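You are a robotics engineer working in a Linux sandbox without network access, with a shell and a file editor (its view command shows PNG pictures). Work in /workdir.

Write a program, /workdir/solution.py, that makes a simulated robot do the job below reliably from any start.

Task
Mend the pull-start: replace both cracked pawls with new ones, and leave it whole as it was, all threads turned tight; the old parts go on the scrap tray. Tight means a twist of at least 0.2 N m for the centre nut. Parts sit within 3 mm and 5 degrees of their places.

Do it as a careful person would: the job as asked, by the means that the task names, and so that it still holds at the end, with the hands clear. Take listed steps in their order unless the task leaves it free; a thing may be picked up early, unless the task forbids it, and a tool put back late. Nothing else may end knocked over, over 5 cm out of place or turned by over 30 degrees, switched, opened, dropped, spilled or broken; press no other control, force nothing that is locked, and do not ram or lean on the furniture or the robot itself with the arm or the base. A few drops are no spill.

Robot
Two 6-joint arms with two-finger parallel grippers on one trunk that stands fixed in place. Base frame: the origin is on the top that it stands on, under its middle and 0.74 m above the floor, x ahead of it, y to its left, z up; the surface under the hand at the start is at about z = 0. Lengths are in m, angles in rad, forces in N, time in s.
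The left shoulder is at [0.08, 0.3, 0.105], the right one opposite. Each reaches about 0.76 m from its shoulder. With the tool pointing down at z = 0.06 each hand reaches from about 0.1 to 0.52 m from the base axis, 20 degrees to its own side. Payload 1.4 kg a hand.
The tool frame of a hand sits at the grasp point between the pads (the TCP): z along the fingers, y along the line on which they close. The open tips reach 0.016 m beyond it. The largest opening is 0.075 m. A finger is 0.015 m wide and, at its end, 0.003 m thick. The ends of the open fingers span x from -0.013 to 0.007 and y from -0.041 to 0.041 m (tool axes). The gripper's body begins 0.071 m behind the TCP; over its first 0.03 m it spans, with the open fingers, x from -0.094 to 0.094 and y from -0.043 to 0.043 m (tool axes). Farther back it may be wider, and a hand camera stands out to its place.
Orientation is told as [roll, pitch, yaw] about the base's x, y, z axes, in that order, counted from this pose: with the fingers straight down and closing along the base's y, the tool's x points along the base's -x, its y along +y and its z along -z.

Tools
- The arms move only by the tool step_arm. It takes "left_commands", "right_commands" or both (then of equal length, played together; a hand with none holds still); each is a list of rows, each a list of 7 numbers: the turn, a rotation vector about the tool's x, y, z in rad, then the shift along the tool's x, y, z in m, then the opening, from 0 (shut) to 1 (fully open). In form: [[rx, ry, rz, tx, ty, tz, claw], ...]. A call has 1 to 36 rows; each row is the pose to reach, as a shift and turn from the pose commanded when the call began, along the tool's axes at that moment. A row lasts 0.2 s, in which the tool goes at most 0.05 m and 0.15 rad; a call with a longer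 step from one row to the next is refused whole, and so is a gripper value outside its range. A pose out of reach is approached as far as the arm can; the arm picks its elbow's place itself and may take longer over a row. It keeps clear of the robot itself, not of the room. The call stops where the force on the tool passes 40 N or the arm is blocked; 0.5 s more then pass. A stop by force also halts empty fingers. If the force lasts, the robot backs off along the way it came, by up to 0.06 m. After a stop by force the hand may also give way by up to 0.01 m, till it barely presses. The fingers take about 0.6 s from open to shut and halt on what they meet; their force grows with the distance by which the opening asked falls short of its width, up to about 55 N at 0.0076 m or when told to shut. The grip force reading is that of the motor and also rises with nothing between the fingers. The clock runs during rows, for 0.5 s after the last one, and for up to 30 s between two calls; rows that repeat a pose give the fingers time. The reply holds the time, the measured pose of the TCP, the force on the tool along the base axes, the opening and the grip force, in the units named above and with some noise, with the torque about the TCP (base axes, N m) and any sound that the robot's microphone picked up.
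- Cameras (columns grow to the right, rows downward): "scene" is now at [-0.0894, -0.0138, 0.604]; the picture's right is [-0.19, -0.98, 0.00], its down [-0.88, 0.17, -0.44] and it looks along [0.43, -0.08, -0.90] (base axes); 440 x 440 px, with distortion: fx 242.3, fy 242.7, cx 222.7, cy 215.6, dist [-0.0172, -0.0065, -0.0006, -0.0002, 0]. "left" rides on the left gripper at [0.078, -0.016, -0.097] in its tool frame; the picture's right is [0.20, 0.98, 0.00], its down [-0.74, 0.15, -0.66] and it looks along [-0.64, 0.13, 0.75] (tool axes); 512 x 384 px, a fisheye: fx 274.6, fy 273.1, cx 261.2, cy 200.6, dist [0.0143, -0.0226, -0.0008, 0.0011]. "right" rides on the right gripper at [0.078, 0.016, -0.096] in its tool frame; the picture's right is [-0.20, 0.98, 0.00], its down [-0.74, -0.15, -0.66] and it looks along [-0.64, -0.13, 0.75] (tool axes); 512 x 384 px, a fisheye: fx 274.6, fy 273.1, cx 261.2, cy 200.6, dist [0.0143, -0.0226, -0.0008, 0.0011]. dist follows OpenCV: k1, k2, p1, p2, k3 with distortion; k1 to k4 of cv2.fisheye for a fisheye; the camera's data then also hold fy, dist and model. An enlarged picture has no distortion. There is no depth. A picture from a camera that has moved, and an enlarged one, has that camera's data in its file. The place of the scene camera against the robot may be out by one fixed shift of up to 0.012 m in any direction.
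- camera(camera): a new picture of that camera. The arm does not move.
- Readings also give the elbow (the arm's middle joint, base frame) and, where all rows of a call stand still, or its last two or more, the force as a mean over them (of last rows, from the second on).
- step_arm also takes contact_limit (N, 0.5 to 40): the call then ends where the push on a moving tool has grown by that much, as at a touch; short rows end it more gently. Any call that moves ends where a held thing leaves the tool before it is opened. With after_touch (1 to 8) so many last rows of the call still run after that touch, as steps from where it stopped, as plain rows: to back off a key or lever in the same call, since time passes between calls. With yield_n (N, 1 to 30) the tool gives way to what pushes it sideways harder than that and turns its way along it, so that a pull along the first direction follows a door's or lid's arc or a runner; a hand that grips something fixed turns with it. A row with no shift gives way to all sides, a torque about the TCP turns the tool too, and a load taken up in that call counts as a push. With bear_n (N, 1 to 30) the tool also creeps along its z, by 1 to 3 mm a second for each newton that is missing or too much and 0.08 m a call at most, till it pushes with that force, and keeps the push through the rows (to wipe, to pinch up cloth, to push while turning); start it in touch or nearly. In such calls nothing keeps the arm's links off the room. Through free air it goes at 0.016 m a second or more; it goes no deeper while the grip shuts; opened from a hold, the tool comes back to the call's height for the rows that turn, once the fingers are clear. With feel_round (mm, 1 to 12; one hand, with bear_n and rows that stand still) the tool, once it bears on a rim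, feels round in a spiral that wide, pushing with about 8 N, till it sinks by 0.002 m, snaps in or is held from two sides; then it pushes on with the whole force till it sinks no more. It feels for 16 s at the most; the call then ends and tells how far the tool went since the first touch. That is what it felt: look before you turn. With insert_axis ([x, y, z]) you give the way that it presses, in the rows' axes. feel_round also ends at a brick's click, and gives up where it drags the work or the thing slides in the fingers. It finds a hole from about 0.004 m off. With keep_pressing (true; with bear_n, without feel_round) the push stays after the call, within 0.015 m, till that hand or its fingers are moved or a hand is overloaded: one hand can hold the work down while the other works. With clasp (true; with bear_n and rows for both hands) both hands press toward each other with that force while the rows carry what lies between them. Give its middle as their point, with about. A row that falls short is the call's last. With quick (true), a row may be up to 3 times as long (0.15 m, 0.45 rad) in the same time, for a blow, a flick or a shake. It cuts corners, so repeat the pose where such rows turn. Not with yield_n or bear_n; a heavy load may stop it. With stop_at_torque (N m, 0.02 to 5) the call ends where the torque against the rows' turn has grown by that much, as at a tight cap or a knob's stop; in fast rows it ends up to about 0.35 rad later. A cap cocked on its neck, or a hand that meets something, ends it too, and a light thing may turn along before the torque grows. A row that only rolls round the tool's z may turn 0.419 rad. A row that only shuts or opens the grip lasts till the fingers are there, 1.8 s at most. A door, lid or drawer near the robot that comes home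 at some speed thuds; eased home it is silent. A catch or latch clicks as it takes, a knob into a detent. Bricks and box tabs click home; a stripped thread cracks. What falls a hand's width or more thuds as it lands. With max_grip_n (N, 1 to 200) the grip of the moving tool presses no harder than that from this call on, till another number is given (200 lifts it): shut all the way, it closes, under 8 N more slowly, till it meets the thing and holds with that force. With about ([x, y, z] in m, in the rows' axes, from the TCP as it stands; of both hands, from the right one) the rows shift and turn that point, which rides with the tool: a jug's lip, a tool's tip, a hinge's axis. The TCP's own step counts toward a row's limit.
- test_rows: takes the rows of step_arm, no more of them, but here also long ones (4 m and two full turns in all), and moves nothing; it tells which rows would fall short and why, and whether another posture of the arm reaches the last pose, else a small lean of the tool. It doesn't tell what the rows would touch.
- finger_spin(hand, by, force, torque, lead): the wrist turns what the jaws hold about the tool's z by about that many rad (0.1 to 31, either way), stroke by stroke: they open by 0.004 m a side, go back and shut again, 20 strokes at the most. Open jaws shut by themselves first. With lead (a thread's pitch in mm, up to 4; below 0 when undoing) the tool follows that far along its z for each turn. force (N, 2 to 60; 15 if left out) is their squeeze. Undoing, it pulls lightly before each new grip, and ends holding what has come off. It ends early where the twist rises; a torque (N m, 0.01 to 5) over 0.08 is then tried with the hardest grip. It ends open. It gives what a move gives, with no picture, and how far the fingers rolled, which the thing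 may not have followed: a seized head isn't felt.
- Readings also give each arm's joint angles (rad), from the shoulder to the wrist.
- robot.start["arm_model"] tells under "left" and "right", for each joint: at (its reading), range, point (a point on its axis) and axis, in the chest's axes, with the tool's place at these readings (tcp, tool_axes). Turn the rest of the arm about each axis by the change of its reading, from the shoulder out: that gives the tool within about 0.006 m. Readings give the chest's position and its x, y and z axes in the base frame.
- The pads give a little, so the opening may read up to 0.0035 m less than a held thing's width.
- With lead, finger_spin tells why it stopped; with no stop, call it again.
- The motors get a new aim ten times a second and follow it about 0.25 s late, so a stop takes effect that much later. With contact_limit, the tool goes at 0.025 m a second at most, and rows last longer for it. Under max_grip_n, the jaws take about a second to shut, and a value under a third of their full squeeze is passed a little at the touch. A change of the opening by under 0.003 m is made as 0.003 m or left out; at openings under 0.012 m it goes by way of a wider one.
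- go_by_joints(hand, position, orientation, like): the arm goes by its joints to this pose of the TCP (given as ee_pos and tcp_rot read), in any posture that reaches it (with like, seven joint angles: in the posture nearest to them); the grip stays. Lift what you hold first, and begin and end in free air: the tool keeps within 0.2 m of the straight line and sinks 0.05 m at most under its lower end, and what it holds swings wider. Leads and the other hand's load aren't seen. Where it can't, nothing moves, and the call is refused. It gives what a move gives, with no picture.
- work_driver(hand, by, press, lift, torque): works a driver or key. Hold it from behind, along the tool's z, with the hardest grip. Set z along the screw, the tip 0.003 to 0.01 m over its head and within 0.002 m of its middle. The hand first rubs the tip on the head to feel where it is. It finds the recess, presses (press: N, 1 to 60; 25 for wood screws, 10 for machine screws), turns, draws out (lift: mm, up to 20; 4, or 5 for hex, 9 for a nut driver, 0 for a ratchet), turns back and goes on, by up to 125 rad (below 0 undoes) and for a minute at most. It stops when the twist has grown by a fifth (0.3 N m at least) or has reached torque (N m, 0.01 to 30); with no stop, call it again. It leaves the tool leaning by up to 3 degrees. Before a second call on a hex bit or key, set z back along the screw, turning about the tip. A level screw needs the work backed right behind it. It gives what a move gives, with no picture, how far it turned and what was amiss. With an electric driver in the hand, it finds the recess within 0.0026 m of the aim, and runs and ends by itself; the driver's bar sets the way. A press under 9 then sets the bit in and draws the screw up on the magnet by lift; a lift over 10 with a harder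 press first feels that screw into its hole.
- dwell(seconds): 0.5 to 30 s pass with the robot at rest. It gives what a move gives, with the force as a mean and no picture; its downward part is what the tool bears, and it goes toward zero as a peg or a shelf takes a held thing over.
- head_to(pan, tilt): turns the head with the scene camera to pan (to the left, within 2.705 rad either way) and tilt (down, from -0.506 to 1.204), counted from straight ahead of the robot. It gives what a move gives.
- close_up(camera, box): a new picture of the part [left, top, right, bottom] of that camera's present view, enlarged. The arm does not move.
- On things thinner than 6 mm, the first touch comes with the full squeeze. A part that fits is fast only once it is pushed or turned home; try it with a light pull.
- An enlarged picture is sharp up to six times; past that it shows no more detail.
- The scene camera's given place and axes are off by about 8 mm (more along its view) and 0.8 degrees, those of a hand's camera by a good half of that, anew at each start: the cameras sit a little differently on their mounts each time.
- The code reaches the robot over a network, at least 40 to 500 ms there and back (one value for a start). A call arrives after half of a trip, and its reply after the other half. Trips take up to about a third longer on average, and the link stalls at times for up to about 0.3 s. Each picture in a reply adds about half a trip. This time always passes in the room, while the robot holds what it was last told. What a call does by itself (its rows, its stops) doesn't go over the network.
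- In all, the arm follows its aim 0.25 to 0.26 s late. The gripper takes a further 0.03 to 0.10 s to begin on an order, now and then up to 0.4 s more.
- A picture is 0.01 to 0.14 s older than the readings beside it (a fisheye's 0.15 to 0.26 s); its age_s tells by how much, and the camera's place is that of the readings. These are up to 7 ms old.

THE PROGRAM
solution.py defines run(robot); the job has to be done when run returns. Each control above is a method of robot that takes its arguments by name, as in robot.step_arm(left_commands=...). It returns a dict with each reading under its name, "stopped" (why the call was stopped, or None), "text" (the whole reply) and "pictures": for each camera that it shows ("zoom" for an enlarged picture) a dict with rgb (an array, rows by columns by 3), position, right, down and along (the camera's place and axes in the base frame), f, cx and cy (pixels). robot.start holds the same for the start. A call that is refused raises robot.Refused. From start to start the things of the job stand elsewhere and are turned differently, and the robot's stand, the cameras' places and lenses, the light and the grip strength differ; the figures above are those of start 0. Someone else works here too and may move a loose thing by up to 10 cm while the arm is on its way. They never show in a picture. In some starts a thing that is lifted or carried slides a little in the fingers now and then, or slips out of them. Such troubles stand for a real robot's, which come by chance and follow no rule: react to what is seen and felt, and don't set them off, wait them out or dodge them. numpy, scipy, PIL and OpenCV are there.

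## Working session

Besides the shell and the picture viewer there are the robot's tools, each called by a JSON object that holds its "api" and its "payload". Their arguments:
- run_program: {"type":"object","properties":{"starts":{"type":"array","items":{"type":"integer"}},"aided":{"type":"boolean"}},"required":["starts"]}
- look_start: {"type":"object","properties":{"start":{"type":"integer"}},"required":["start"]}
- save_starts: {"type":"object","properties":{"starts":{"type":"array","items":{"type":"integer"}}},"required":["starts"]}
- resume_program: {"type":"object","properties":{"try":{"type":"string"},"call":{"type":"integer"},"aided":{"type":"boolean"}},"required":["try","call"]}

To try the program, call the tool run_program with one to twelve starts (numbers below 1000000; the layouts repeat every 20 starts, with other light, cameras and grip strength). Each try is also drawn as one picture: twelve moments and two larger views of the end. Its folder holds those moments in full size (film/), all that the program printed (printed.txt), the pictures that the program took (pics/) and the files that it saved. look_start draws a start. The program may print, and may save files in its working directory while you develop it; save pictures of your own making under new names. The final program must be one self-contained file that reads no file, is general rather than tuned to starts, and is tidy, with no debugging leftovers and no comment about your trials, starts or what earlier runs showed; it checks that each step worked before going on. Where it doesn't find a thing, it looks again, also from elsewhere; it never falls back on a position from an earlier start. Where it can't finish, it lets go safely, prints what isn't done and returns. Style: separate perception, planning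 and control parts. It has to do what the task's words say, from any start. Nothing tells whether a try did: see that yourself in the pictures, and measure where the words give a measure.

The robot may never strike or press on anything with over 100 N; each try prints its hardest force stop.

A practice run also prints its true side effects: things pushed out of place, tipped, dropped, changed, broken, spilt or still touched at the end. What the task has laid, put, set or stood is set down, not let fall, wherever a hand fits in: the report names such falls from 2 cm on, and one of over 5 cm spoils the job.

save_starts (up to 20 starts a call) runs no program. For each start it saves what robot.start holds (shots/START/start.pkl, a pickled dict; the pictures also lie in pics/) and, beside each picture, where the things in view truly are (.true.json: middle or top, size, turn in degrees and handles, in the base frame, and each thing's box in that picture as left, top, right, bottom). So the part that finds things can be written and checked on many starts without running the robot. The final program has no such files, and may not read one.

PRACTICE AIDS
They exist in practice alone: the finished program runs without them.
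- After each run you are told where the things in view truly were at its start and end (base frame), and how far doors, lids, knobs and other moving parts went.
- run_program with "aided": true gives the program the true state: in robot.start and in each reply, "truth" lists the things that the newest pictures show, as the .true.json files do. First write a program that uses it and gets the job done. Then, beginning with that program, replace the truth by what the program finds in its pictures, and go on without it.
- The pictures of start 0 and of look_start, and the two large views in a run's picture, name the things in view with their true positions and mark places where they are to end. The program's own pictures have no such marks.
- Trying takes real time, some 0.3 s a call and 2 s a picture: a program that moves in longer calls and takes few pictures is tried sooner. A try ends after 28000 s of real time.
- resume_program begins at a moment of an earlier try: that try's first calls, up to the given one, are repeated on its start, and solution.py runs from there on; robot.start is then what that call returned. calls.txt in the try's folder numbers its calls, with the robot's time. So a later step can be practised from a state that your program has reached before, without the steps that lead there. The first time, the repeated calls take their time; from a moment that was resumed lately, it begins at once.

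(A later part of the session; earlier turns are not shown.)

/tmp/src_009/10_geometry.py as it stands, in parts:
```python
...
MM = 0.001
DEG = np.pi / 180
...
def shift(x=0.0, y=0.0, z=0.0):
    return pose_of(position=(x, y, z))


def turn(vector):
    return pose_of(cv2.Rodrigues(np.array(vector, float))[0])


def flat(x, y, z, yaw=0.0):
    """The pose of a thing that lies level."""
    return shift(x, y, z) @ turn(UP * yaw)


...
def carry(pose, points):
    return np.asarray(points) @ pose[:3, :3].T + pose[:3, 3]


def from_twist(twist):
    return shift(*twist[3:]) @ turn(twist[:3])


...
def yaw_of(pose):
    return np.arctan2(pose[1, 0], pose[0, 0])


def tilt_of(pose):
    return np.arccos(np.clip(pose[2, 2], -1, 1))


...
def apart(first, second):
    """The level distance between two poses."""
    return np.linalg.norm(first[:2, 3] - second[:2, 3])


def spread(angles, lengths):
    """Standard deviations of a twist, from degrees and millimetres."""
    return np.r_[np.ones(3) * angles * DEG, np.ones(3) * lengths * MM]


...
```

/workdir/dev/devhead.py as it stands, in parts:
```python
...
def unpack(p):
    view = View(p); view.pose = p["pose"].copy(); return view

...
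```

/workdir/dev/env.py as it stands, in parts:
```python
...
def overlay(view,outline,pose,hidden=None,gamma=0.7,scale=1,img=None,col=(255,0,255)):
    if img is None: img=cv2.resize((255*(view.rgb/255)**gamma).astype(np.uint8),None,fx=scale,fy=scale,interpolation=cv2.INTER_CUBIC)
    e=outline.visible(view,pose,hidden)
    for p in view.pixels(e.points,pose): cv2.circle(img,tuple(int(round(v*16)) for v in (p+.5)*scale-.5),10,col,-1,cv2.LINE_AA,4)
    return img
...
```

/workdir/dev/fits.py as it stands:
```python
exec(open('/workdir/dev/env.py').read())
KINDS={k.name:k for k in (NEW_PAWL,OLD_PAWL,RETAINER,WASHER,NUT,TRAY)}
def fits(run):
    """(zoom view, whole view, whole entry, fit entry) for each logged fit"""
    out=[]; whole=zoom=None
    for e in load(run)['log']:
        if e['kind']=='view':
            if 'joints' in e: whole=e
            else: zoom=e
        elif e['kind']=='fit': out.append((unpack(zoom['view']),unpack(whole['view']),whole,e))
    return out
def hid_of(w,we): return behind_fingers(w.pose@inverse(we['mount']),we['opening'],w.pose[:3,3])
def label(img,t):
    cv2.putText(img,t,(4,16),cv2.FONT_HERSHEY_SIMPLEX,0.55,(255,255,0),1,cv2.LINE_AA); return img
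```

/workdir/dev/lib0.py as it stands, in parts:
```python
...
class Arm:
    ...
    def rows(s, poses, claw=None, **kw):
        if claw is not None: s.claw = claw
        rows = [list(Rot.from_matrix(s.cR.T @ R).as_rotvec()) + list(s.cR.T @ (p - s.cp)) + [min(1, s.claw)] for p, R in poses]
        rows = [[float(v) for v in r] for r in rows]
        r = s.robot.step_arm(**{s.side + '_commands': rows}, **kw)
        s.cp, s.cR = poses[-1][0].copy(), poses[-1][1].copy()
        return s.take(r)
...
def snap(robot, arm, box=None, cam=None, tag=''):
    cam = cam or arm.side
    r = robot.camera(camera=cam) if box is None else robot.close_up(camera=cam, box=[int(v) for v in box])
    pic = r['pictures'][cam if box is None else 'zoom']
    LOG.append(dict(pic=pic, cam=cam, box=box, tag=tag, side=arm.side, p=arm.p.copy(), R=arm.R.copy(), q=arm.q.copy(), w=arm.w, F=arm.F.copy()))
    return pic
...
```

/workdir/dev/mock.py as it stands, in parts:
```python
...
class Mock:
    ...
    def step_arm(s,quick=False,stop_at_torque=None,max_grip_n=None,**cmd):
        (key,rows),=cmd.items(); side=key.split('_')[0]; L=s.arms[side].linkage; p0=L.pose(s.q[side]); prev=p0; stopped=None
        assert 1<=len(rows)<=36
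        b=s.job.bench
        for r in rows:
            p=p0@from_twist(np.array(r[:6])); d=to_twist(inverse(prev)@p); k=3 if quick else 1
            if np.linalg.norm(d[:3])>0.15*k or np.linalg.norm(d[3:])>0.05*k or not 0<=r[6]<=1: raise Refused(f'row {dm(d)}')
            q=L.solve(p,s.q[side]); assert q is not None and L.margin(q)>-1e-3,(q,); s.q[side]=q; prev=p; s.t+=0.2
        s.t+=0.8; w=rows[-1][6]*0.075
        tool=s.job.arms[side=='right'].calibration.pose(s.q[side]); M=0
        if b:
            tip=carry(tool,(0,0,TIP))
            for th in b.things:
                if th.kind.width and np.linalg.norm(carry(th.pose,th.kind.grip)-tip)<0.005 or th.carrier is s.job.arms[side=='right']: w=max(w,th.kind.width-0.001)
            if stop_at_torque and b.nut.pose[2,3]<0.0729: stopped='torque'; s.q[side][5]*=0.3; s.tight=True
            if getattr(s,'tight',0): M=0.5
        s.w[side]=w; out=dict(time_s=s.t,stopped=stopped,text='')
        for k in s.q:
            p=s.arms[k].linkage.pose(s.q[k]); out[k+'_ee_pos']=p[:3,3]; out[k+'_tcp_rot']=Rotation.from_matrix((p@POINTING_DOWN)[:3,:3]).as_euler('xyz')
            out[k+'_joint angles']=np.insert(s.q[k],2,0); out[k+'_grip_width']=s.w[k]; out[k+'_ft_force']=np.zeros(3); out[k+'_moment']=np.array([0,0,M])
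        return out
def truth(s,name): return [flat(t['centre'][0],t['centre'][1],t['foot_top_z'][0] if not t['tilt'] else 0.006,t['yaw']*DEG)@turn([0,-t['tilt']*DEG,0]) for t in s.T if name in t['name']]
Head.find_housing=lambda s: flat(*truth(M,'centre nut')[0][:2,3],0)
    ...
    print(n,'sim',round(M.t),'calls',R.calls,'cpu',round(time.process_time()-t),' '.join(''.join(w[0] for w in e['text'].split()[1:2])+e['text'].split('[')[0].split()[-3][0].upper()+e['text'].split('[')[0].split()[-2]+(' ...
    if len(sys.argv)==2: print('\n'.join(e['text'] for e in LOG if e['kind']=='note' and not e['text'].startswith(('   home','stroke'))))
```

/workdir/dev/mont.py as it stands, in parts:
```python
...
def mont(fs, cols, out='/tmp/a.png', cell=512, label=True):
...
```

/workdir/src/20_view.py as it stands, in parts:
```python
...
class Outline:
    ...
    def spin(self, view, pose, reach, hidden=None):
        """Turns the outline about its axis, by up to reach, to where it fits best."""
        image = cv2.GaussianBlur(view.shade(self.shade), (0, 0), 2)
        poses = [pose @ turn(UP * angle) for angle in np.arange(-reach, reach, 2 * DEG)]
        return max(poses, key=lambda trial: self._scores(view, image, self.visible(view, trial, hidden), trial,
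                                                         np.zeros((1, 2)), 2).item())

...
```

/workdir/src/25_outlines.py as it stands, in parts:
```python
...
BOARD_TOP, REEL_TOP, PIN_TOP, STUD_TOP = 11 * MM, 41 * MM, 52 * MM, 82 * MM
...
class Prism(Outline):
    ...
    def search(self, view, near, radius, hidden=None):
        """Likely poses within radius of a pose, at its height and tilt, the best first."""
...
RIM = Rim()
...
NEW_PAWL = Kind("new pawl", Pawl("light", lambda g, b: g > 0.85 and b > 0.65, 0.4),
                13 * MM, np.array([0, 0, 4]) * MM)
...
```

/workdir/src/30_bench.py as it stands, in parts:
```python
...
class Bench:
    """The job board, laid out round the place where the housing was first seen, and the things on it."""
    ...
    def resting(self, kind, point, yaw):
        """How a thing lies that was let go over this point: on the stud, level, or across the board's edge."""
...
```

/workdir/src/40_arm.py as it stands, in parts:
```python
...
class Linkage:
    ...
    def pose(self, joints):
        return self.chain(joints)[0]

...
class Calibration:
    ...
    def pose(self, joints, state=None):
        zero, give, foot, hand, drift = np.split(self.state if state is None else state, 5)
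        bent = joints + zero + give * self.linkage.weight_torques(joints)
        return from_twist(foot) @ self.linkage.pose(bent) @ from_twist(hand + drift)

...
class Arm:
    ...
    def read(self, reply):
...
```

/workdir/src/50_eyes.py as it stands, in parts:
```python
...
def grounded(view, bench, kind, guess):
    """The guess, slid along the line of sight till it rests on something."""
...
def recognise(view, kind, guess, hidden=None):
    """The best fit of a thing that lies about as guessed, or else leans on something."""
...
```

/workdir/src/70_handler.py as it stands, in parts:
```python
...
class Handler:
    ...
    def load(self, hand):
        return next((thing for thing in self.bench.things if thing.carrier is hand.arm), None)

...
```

```bash
cd /workdir; python3 - <<'E'
s=open('dev/mock.py').read()
s=s.replace("""            if stop_at_torque and b.nut.pose[2,3]<0.0729: stopped='torque'; s.q[side][5]*=0.3; s.tight=True
            if getattr(s,'tight',0): M=0.5
""","""            if abs(apart(shift(*tip),b.housing.pose)-0.0833)<0.003 and abs(tip[2]-0.0206)<0.003: w=max(w,0.0205)
            if s.job.handler and s.job.handler.helper: s.strokes+=1; M=max(0,s.strokes-25)*0.05
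""")
s=s.replace("""def truth(s,name): return [flat(t['centre'][0],t['centre'][1],t['foot_top_z'][0] if not t['tilt'] else 0.006,t['yaw']*DEG)@turn([0,-t['tilt']*DEG,0]) for t in s.T if name in t['name']]""",
"""def truth(s,name): return [flat(t['centre'][0],t['centre'][1],t['foot_top_z'][0],t['yaw']*DEG) if not t['tilt'] else s.job.bench.resting(NEW_PAWL,np.array(t['centre'])+[0.0015,0,0],t['yaw']*DEG) for t in s.T if name in t['name']]""")
s=s.replace("('   home','stroke')","('   home','roll','   lower')")
open('dev/mock.py','w').write(s)
E
(timeout 560 python3 dev/mock.py 4 7 9 0 2 3 5 12 > /tmp/m1.txt 2>&1 &) ; cat > /tmp/t.py <<'E'
exec(open('/workdir/dev/fits.py').read())
# leaning pawls: head and hand
TR={4:(0.184,-0.156,0.012),7:(0.132,-0.112,0.012),9:(0.184,-0.105,0.013)}
ims=[]
for run,s in (('008_start4',4),('009_start4',4),('008_start7',7),('008_start9',9),('009_start9',9)):
    log=load(run)['log']
    F=fits(run); snap=[e for e in log if e['kind']=='snapshot' and e['number']==1][0]
    hp=None
    class P(pickle.Unpickler):
        def persistent_load(self,p): return None if p in('robot','none') else globals().get(p[2:])
    job=P(io.BytesIO(zlib.decompress(base64.b85decode(snap['state'])))).load(); bench=Bench(job.bench.board)
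    ax=np.array({4:(0.315,0.05),7:(0.265,0.1),9:(0.315,0.1)}[s]); true=carry(bench.board,np.array(TR[s])-np.r_[ax,0])
    tile=None
    for i,e in enumerate(log):
        if e['kind']=='note' and e['text'].startswith('head new'):
            tw=np.array([float(x) for x in e['text'].split('[')[1].split(']')[0].split()])*spread(1,1); p=from_twist(tw)
            if apart(p,shift(*true))<0.012:
                v=unpack([x for x in log[:i] if x['kind']=='view'][-1]['view'])
                g=NEW_PAWL.outline.search(v,flat(*p[:2,3],BOARD_TOP),0.01)[0]; g=grounded(v,bench,NEW_PAWL,g); f=recognise(v,NEW_PAWL,g); hp=f.pose
                print(run,'head',round(f.support,2),'tilt',round(tilt_of(g)/DEG),round(tilt_of(hp)/DEG),'yaw',round(yaw_of(hp)/DEG),'miss',(carry(hp,NEW_PAWL.outline.middle)-true)/MM); ims.append(label(overlay(v,NEW_PAWL.outline,hp),run)); break
    n=0
    for z,w,we,f in F:
        if f['name']=='new pawl' and f['what']=='locate' and apart(f['guess'],shift(*true))<0.02 and n<2:
            n+=1; h=hid_of(w,we)
            for k,g in enumerate(NEW_PAWL.outline.search(z,hp,18*MM,h)[:2]):
                g=grounded(z,bench,NEW_PAWL,g); r=recognise(z,NEW_PAWL,g,h)
                print('    hand',k,round(r.support,2),'tilt',round(tilt_of(g)/DEG),round(tilt_of(r.pose)/DEG),'yaw',round(yaw_of(r.pose)/DEG),'miss',(carry(r.pose,NEW_PAWL.outline.middle)-true)/MM)
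                if k==0: ims.append(label(overlay(z,NEW_PAWL.outline,r.pose,h),run+' %.2f'%r.support))
mont(ims,4,cell=340)
E
python3 /tmp/t.py
```

```text
008_start4 head 0.97 tilt 22 24 yaw -43 miss [-1.12 -1.33  0.62]
009_start4 head 0.88 tilt 22 25 yaw -43 miss [-1.08 -0.67  0.57]
    hand 0 1.0 tilt 22 24 yaw -44 miss [-3.52  0.84  0.76]
    hand 1 0.29 tilt 0 0 yaw 89 miss [10.6  13.86  1.26]
    hand 0 0.99 tilt 23 24 yaw -44 miss [-2.55  1.34  0.2 ]
008_start7 head 0.96 tilt 20 24 yaw 172 miss [0.02 0.07 0.69]
    hand 0 0.86 tilt 20 18 yaw 172 miss [-4.05 -0.08  5.62]
    hand 1 0.38 tilt 0 0 yaw -89 miss [ 15.07 -15.92   0.81]
008_start9 head 0.78 tilt 19 22 yaw -2 miss [-0.4  -0.2   0.41]
    hand 0 0.99 tilt 23 23 yaw -2 miss [-0.17  0.72  3.62]
    hand 1 0.33 tilt 0 15 yaw -80 miss [-11.35 -12.72  -1.17]
009_start9 head 0.95 tilt 19 22 yaw -1 miss [-0.96 -0.53  0.2 ]
```

View /tmp/a.png

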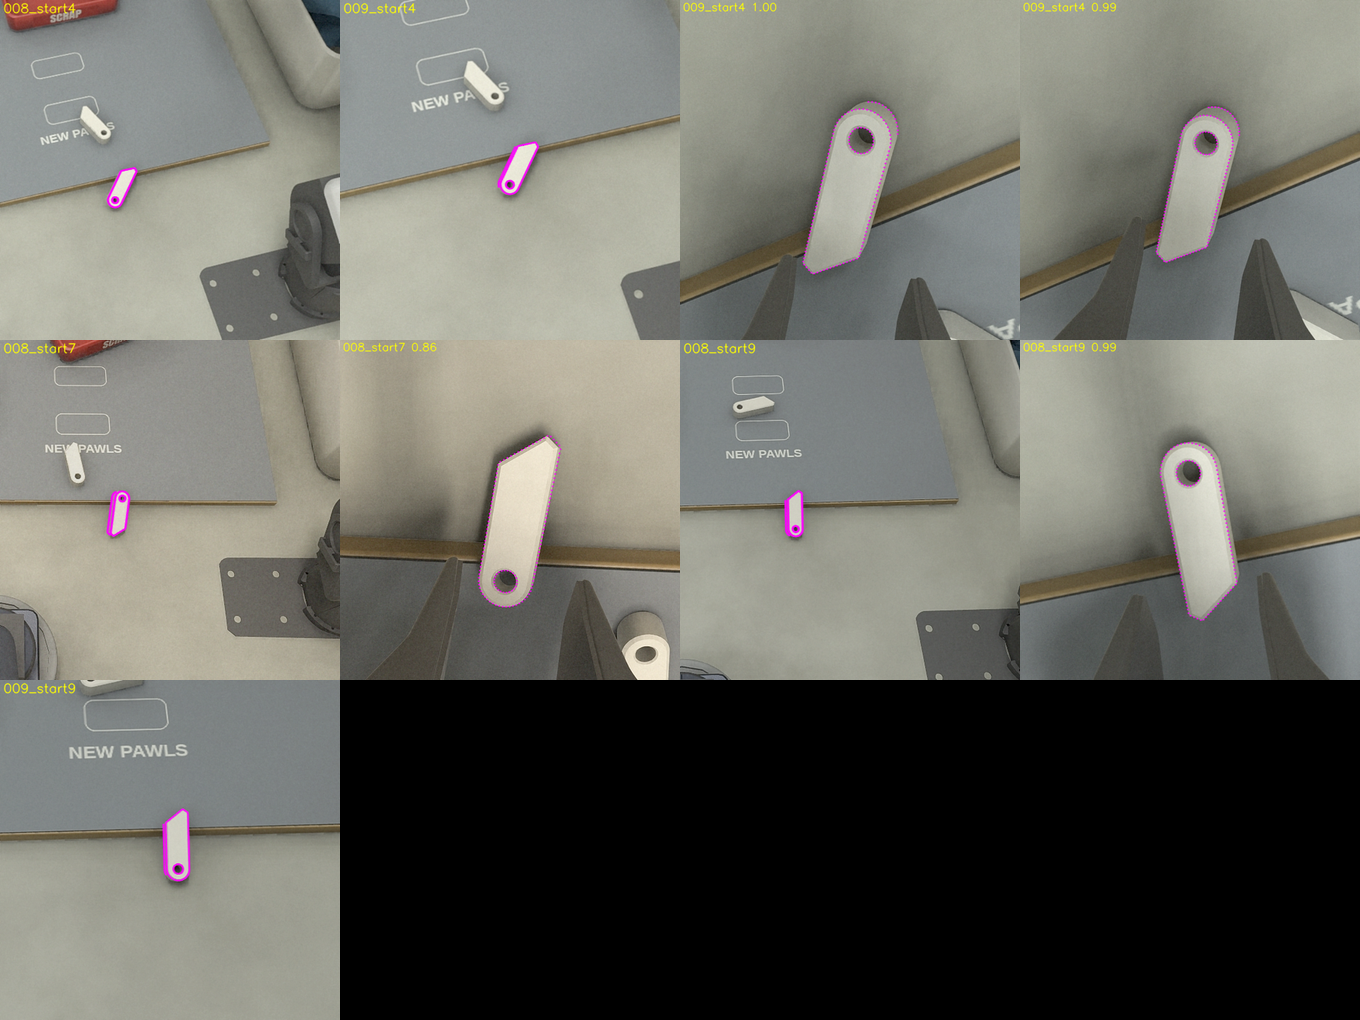

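```bash
cd /workdir; cat > /tmp/t.py <<'E'
exec(open('/workdir/dev/fits.py').read())
for run in ('009_start9','009_start2','011_start0','009_start15'):
    log=load(run)['log']; tr=None; y0=None; rows=[]; prev=None
    for i,e in enumerate(log):
        if e['kind']=='truth':
            h=[t for t in e['truth'] if t['name']=='pull-start']
            if h: tr=h[0]['yaw']+90
        if e['kind']=='fit' and e['what']=='nut':
            we=[x for x in log[:i] if x['kind']=='view' and 'joints' in x][-1]; w=unpack(we['view']); h=hid_of(w,we)
            H=e['housing']; doubt=2*spread([.2,.2,4],[3,3,.6])+spread(.2,1)
            t=time.process_time()
            fit=RIM.fit(w,H,doubt,(5,3,1.5),H,h,.5); tu=RIM.fit(w,RIM.spin(w,fit.pose,58*DEG,h),doubt,(5,3,1.5),None,h,.5)
            ch=tu if tu.count>fit.count+7 else fit
            err=(yaw_of(ch.pose)/DEG-tr+60)%120-60
            rows.append((tr,round(yaw_of(fit.pose)/DEG),fit.count,round(yaw_of(tu.pose)/DEG),tu.count,round(err,1)))
    print(run,len(rows),'t',round(time.process_time()-t,2),'max err',max(abs(r[-1]) for r in rows)); print('  bad',[r for r in rows if abs(r[-1])>2.5][:8]); print('  switched',[r for r in rows if r[4]>r[2]+7][:6])
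E
python3 /tmp/t.py; cat /tmp/m1.txt
```

```text
009_start9 11 t 0.06 max err 0.5
  bad []
  switched [(13.0, 4, 183, 13, 218, np.float64(-0.1)), (13.0, 4, 179, 13, 212, np.float64(-0.1)), (14.0, 6, 183, 14, 216, np.float64(0.4)), (15.0, 6, 182, 15, 214, np.float64(-0.3))]
009_start2 41 t 0.06 max err 0.9
  bad []
  switched [(-22.0, -13, 148, -22, 190, np.float64(0.4)), (-36.0, -18, 134, -36, 196, np.float64(-0.3)), (95.0, -16, 160, -25, 195, np.float64(0.3)), (222.0, -9, 166, -18, 203, np.float64(0.2)), (222.0, -9, 164, -18, 201, np.float64(0.2)), (171.0, -5, 156, 51, 201, np.float64(-0.2))]
011_start0 12 t 0.06 max err 0.8
  bad []
  switched [(-7.0, 2, 159, -7, 195, np.float64(0.2)), (-7.0, 1, 168, -7, 208, np.float64(-0.4)), (-24.0, 4, 146, -24, 217, np.float64(0.1)), (-24.0, 2, 145, -24, 215, np.float64(0.2)), (-63.0, -1, 147, 57, 202, np.float64(-0.1))]
009_start15 39 t 0.06 max err 7.8
  bad [(144.0, 32, 146, 24, 145, np.float64(7.8))]
  switched [(-18.0, -9, 139, -18, 160, np.float64(0.3)), (-18.0, -9, 166, -18, 193, np.float64(0.4)), (-35.0, -6, 120, -35, 178, np.float64(-0.1)), (-87.0, -7, 128, 34, 172, np.float64(0.8)), (-87.0, -7, 123, 33, 156, np.float64(0.5)), (44.0, 112, 141, 164, 181, np.float64(0.4))]
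```

```bash
cd /workdir; (timeout 560 python3 dev/mock.py 15 16 17 18 6 8 > /tmp/m2.txt 2>&1 &) ; sleep 240; cat /tmp/m1.txt /tmp/m2.txt; pgrep -f mock.py | wc -l
```

```text
Both pawls are replaced and the nut is tight.
4 sim 560 calls 221 cpu 16 wL0.23 rL0.23 cR0.15 cR0.12 nL0.15~ nL0.15 nR0.27~ nL0.25 rL0.23 wL0.23 nL0.23
Both pawls are replaced and the nut is tight.
7 sim 528 calls 209 cpu 12 wL0.26 rL0.29 cL0.18 cL0.15 nL0.2 nL0.27 rL0.29 wL0.26 nL0.23
Both pawls are replaced and the nut is tight.
9 sim 584 calls 223 cpu 15 wL0.23 rL0.27 cR0.15 cL0.23~ cR0.23 nR0.26~ nL0.25 nL0.28 rL0.27 wL0.23 nL0.23
Both pawls are replaced and the nut is tight.
0 sim 575 calls 226 cpu 14 wL0.26 rL0.29 cR0.15 cL0.18~ cR0.27 nL0.2~ nL0.2 nL0.28 rL0.29 wL0.26 nL0.23
Both pawls are replaced and the nut is tight.
2 sim 529 calls 209 cpu 12 wL0.27 rL0.3 cL0.21 cL0.16 nL0.26 nL0.21 rL0.3 wL0.27 nL0.23
Both pawls are replaced and the nut is tight.
3 sim 560 calls 221 cpu 16 wL0.23 rL0.23 cR0.15 cR0.12 nR0.15~ nL0.15 nR0.27~ nL0.25 rL0.23 wL0.23 nL0.23
Both pawls are replaced and the nut is tight.
5 sim 553 calls 219 cpu 14 wL0.23 rL0.27 cR0.15 cR0.23 nR0.21~ nR0.21 nR0.28~ nL0.26 rL0.27 wL0.23 nL0.23
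Both pawls are replaced and the nut is tight.
12 sim 604 calls 234 cpu 16 wL0.25 rL0.28 cR0.15 cL0.24~ cR0.26 nR0.26~ nL0.26 nR0.26~ nL0.26 rL0.28 wL0.25 nL0.23
Both pawls are replaced and the nut is tight.
15 sim 524 calls 208 cpu 12 wL0.26 rL0.29 cL0.22 cL0.15 nL0.18 nL0.28 rL0.29 wL0.26 nL0.23
Both pawls are replaced and the nut is tight.
16 sim 554 calls 219 cpu 13 wL0.26 rL0.29 cR0.15 cL0.13 nL0.2 nR0.21~ nL0.25 rL0.29 wL0.26 nL0.23
Both pawls are replaced and the nut is tight.
17 sim 564 calls 221 cpu 16 wL0.23 rL0.23 cR0.15 cR0.12 nL0.15~ nL0.15 nR0.27~ nL0.25 rL0.23 wL0.23 nL0.23
Both pawls are replaced and the nut is tight.
18 sim 537 calls 211 cpu 12 wL0.27 rL0.3 cL0.22 cL0.16 nL0.2 nL0.27 rL0.3 wL0.27 nL0.23
Both pawls are replaced and the nut is tight.
6 sim 588 calls 228 cpu 14 wL0.26 rL0.29 cR0.15 cL0.13 nR0.2~ nL0.2 nR0.25~ nL0.26 rL0.29 wL0.26 nL0.23
Both pawls are replaced and the nut is tight.
8 sim 534 calls 215 cpu 12 wL0.26 rL0.29 cL0.19 cL0.15 nL0.2~ nL0.2 nL0.27 rL0.29 wL0.26 nL0.23
0
```

```bash
cd /workdir; python3 dev/build.py
```

```text
2081 lines
```

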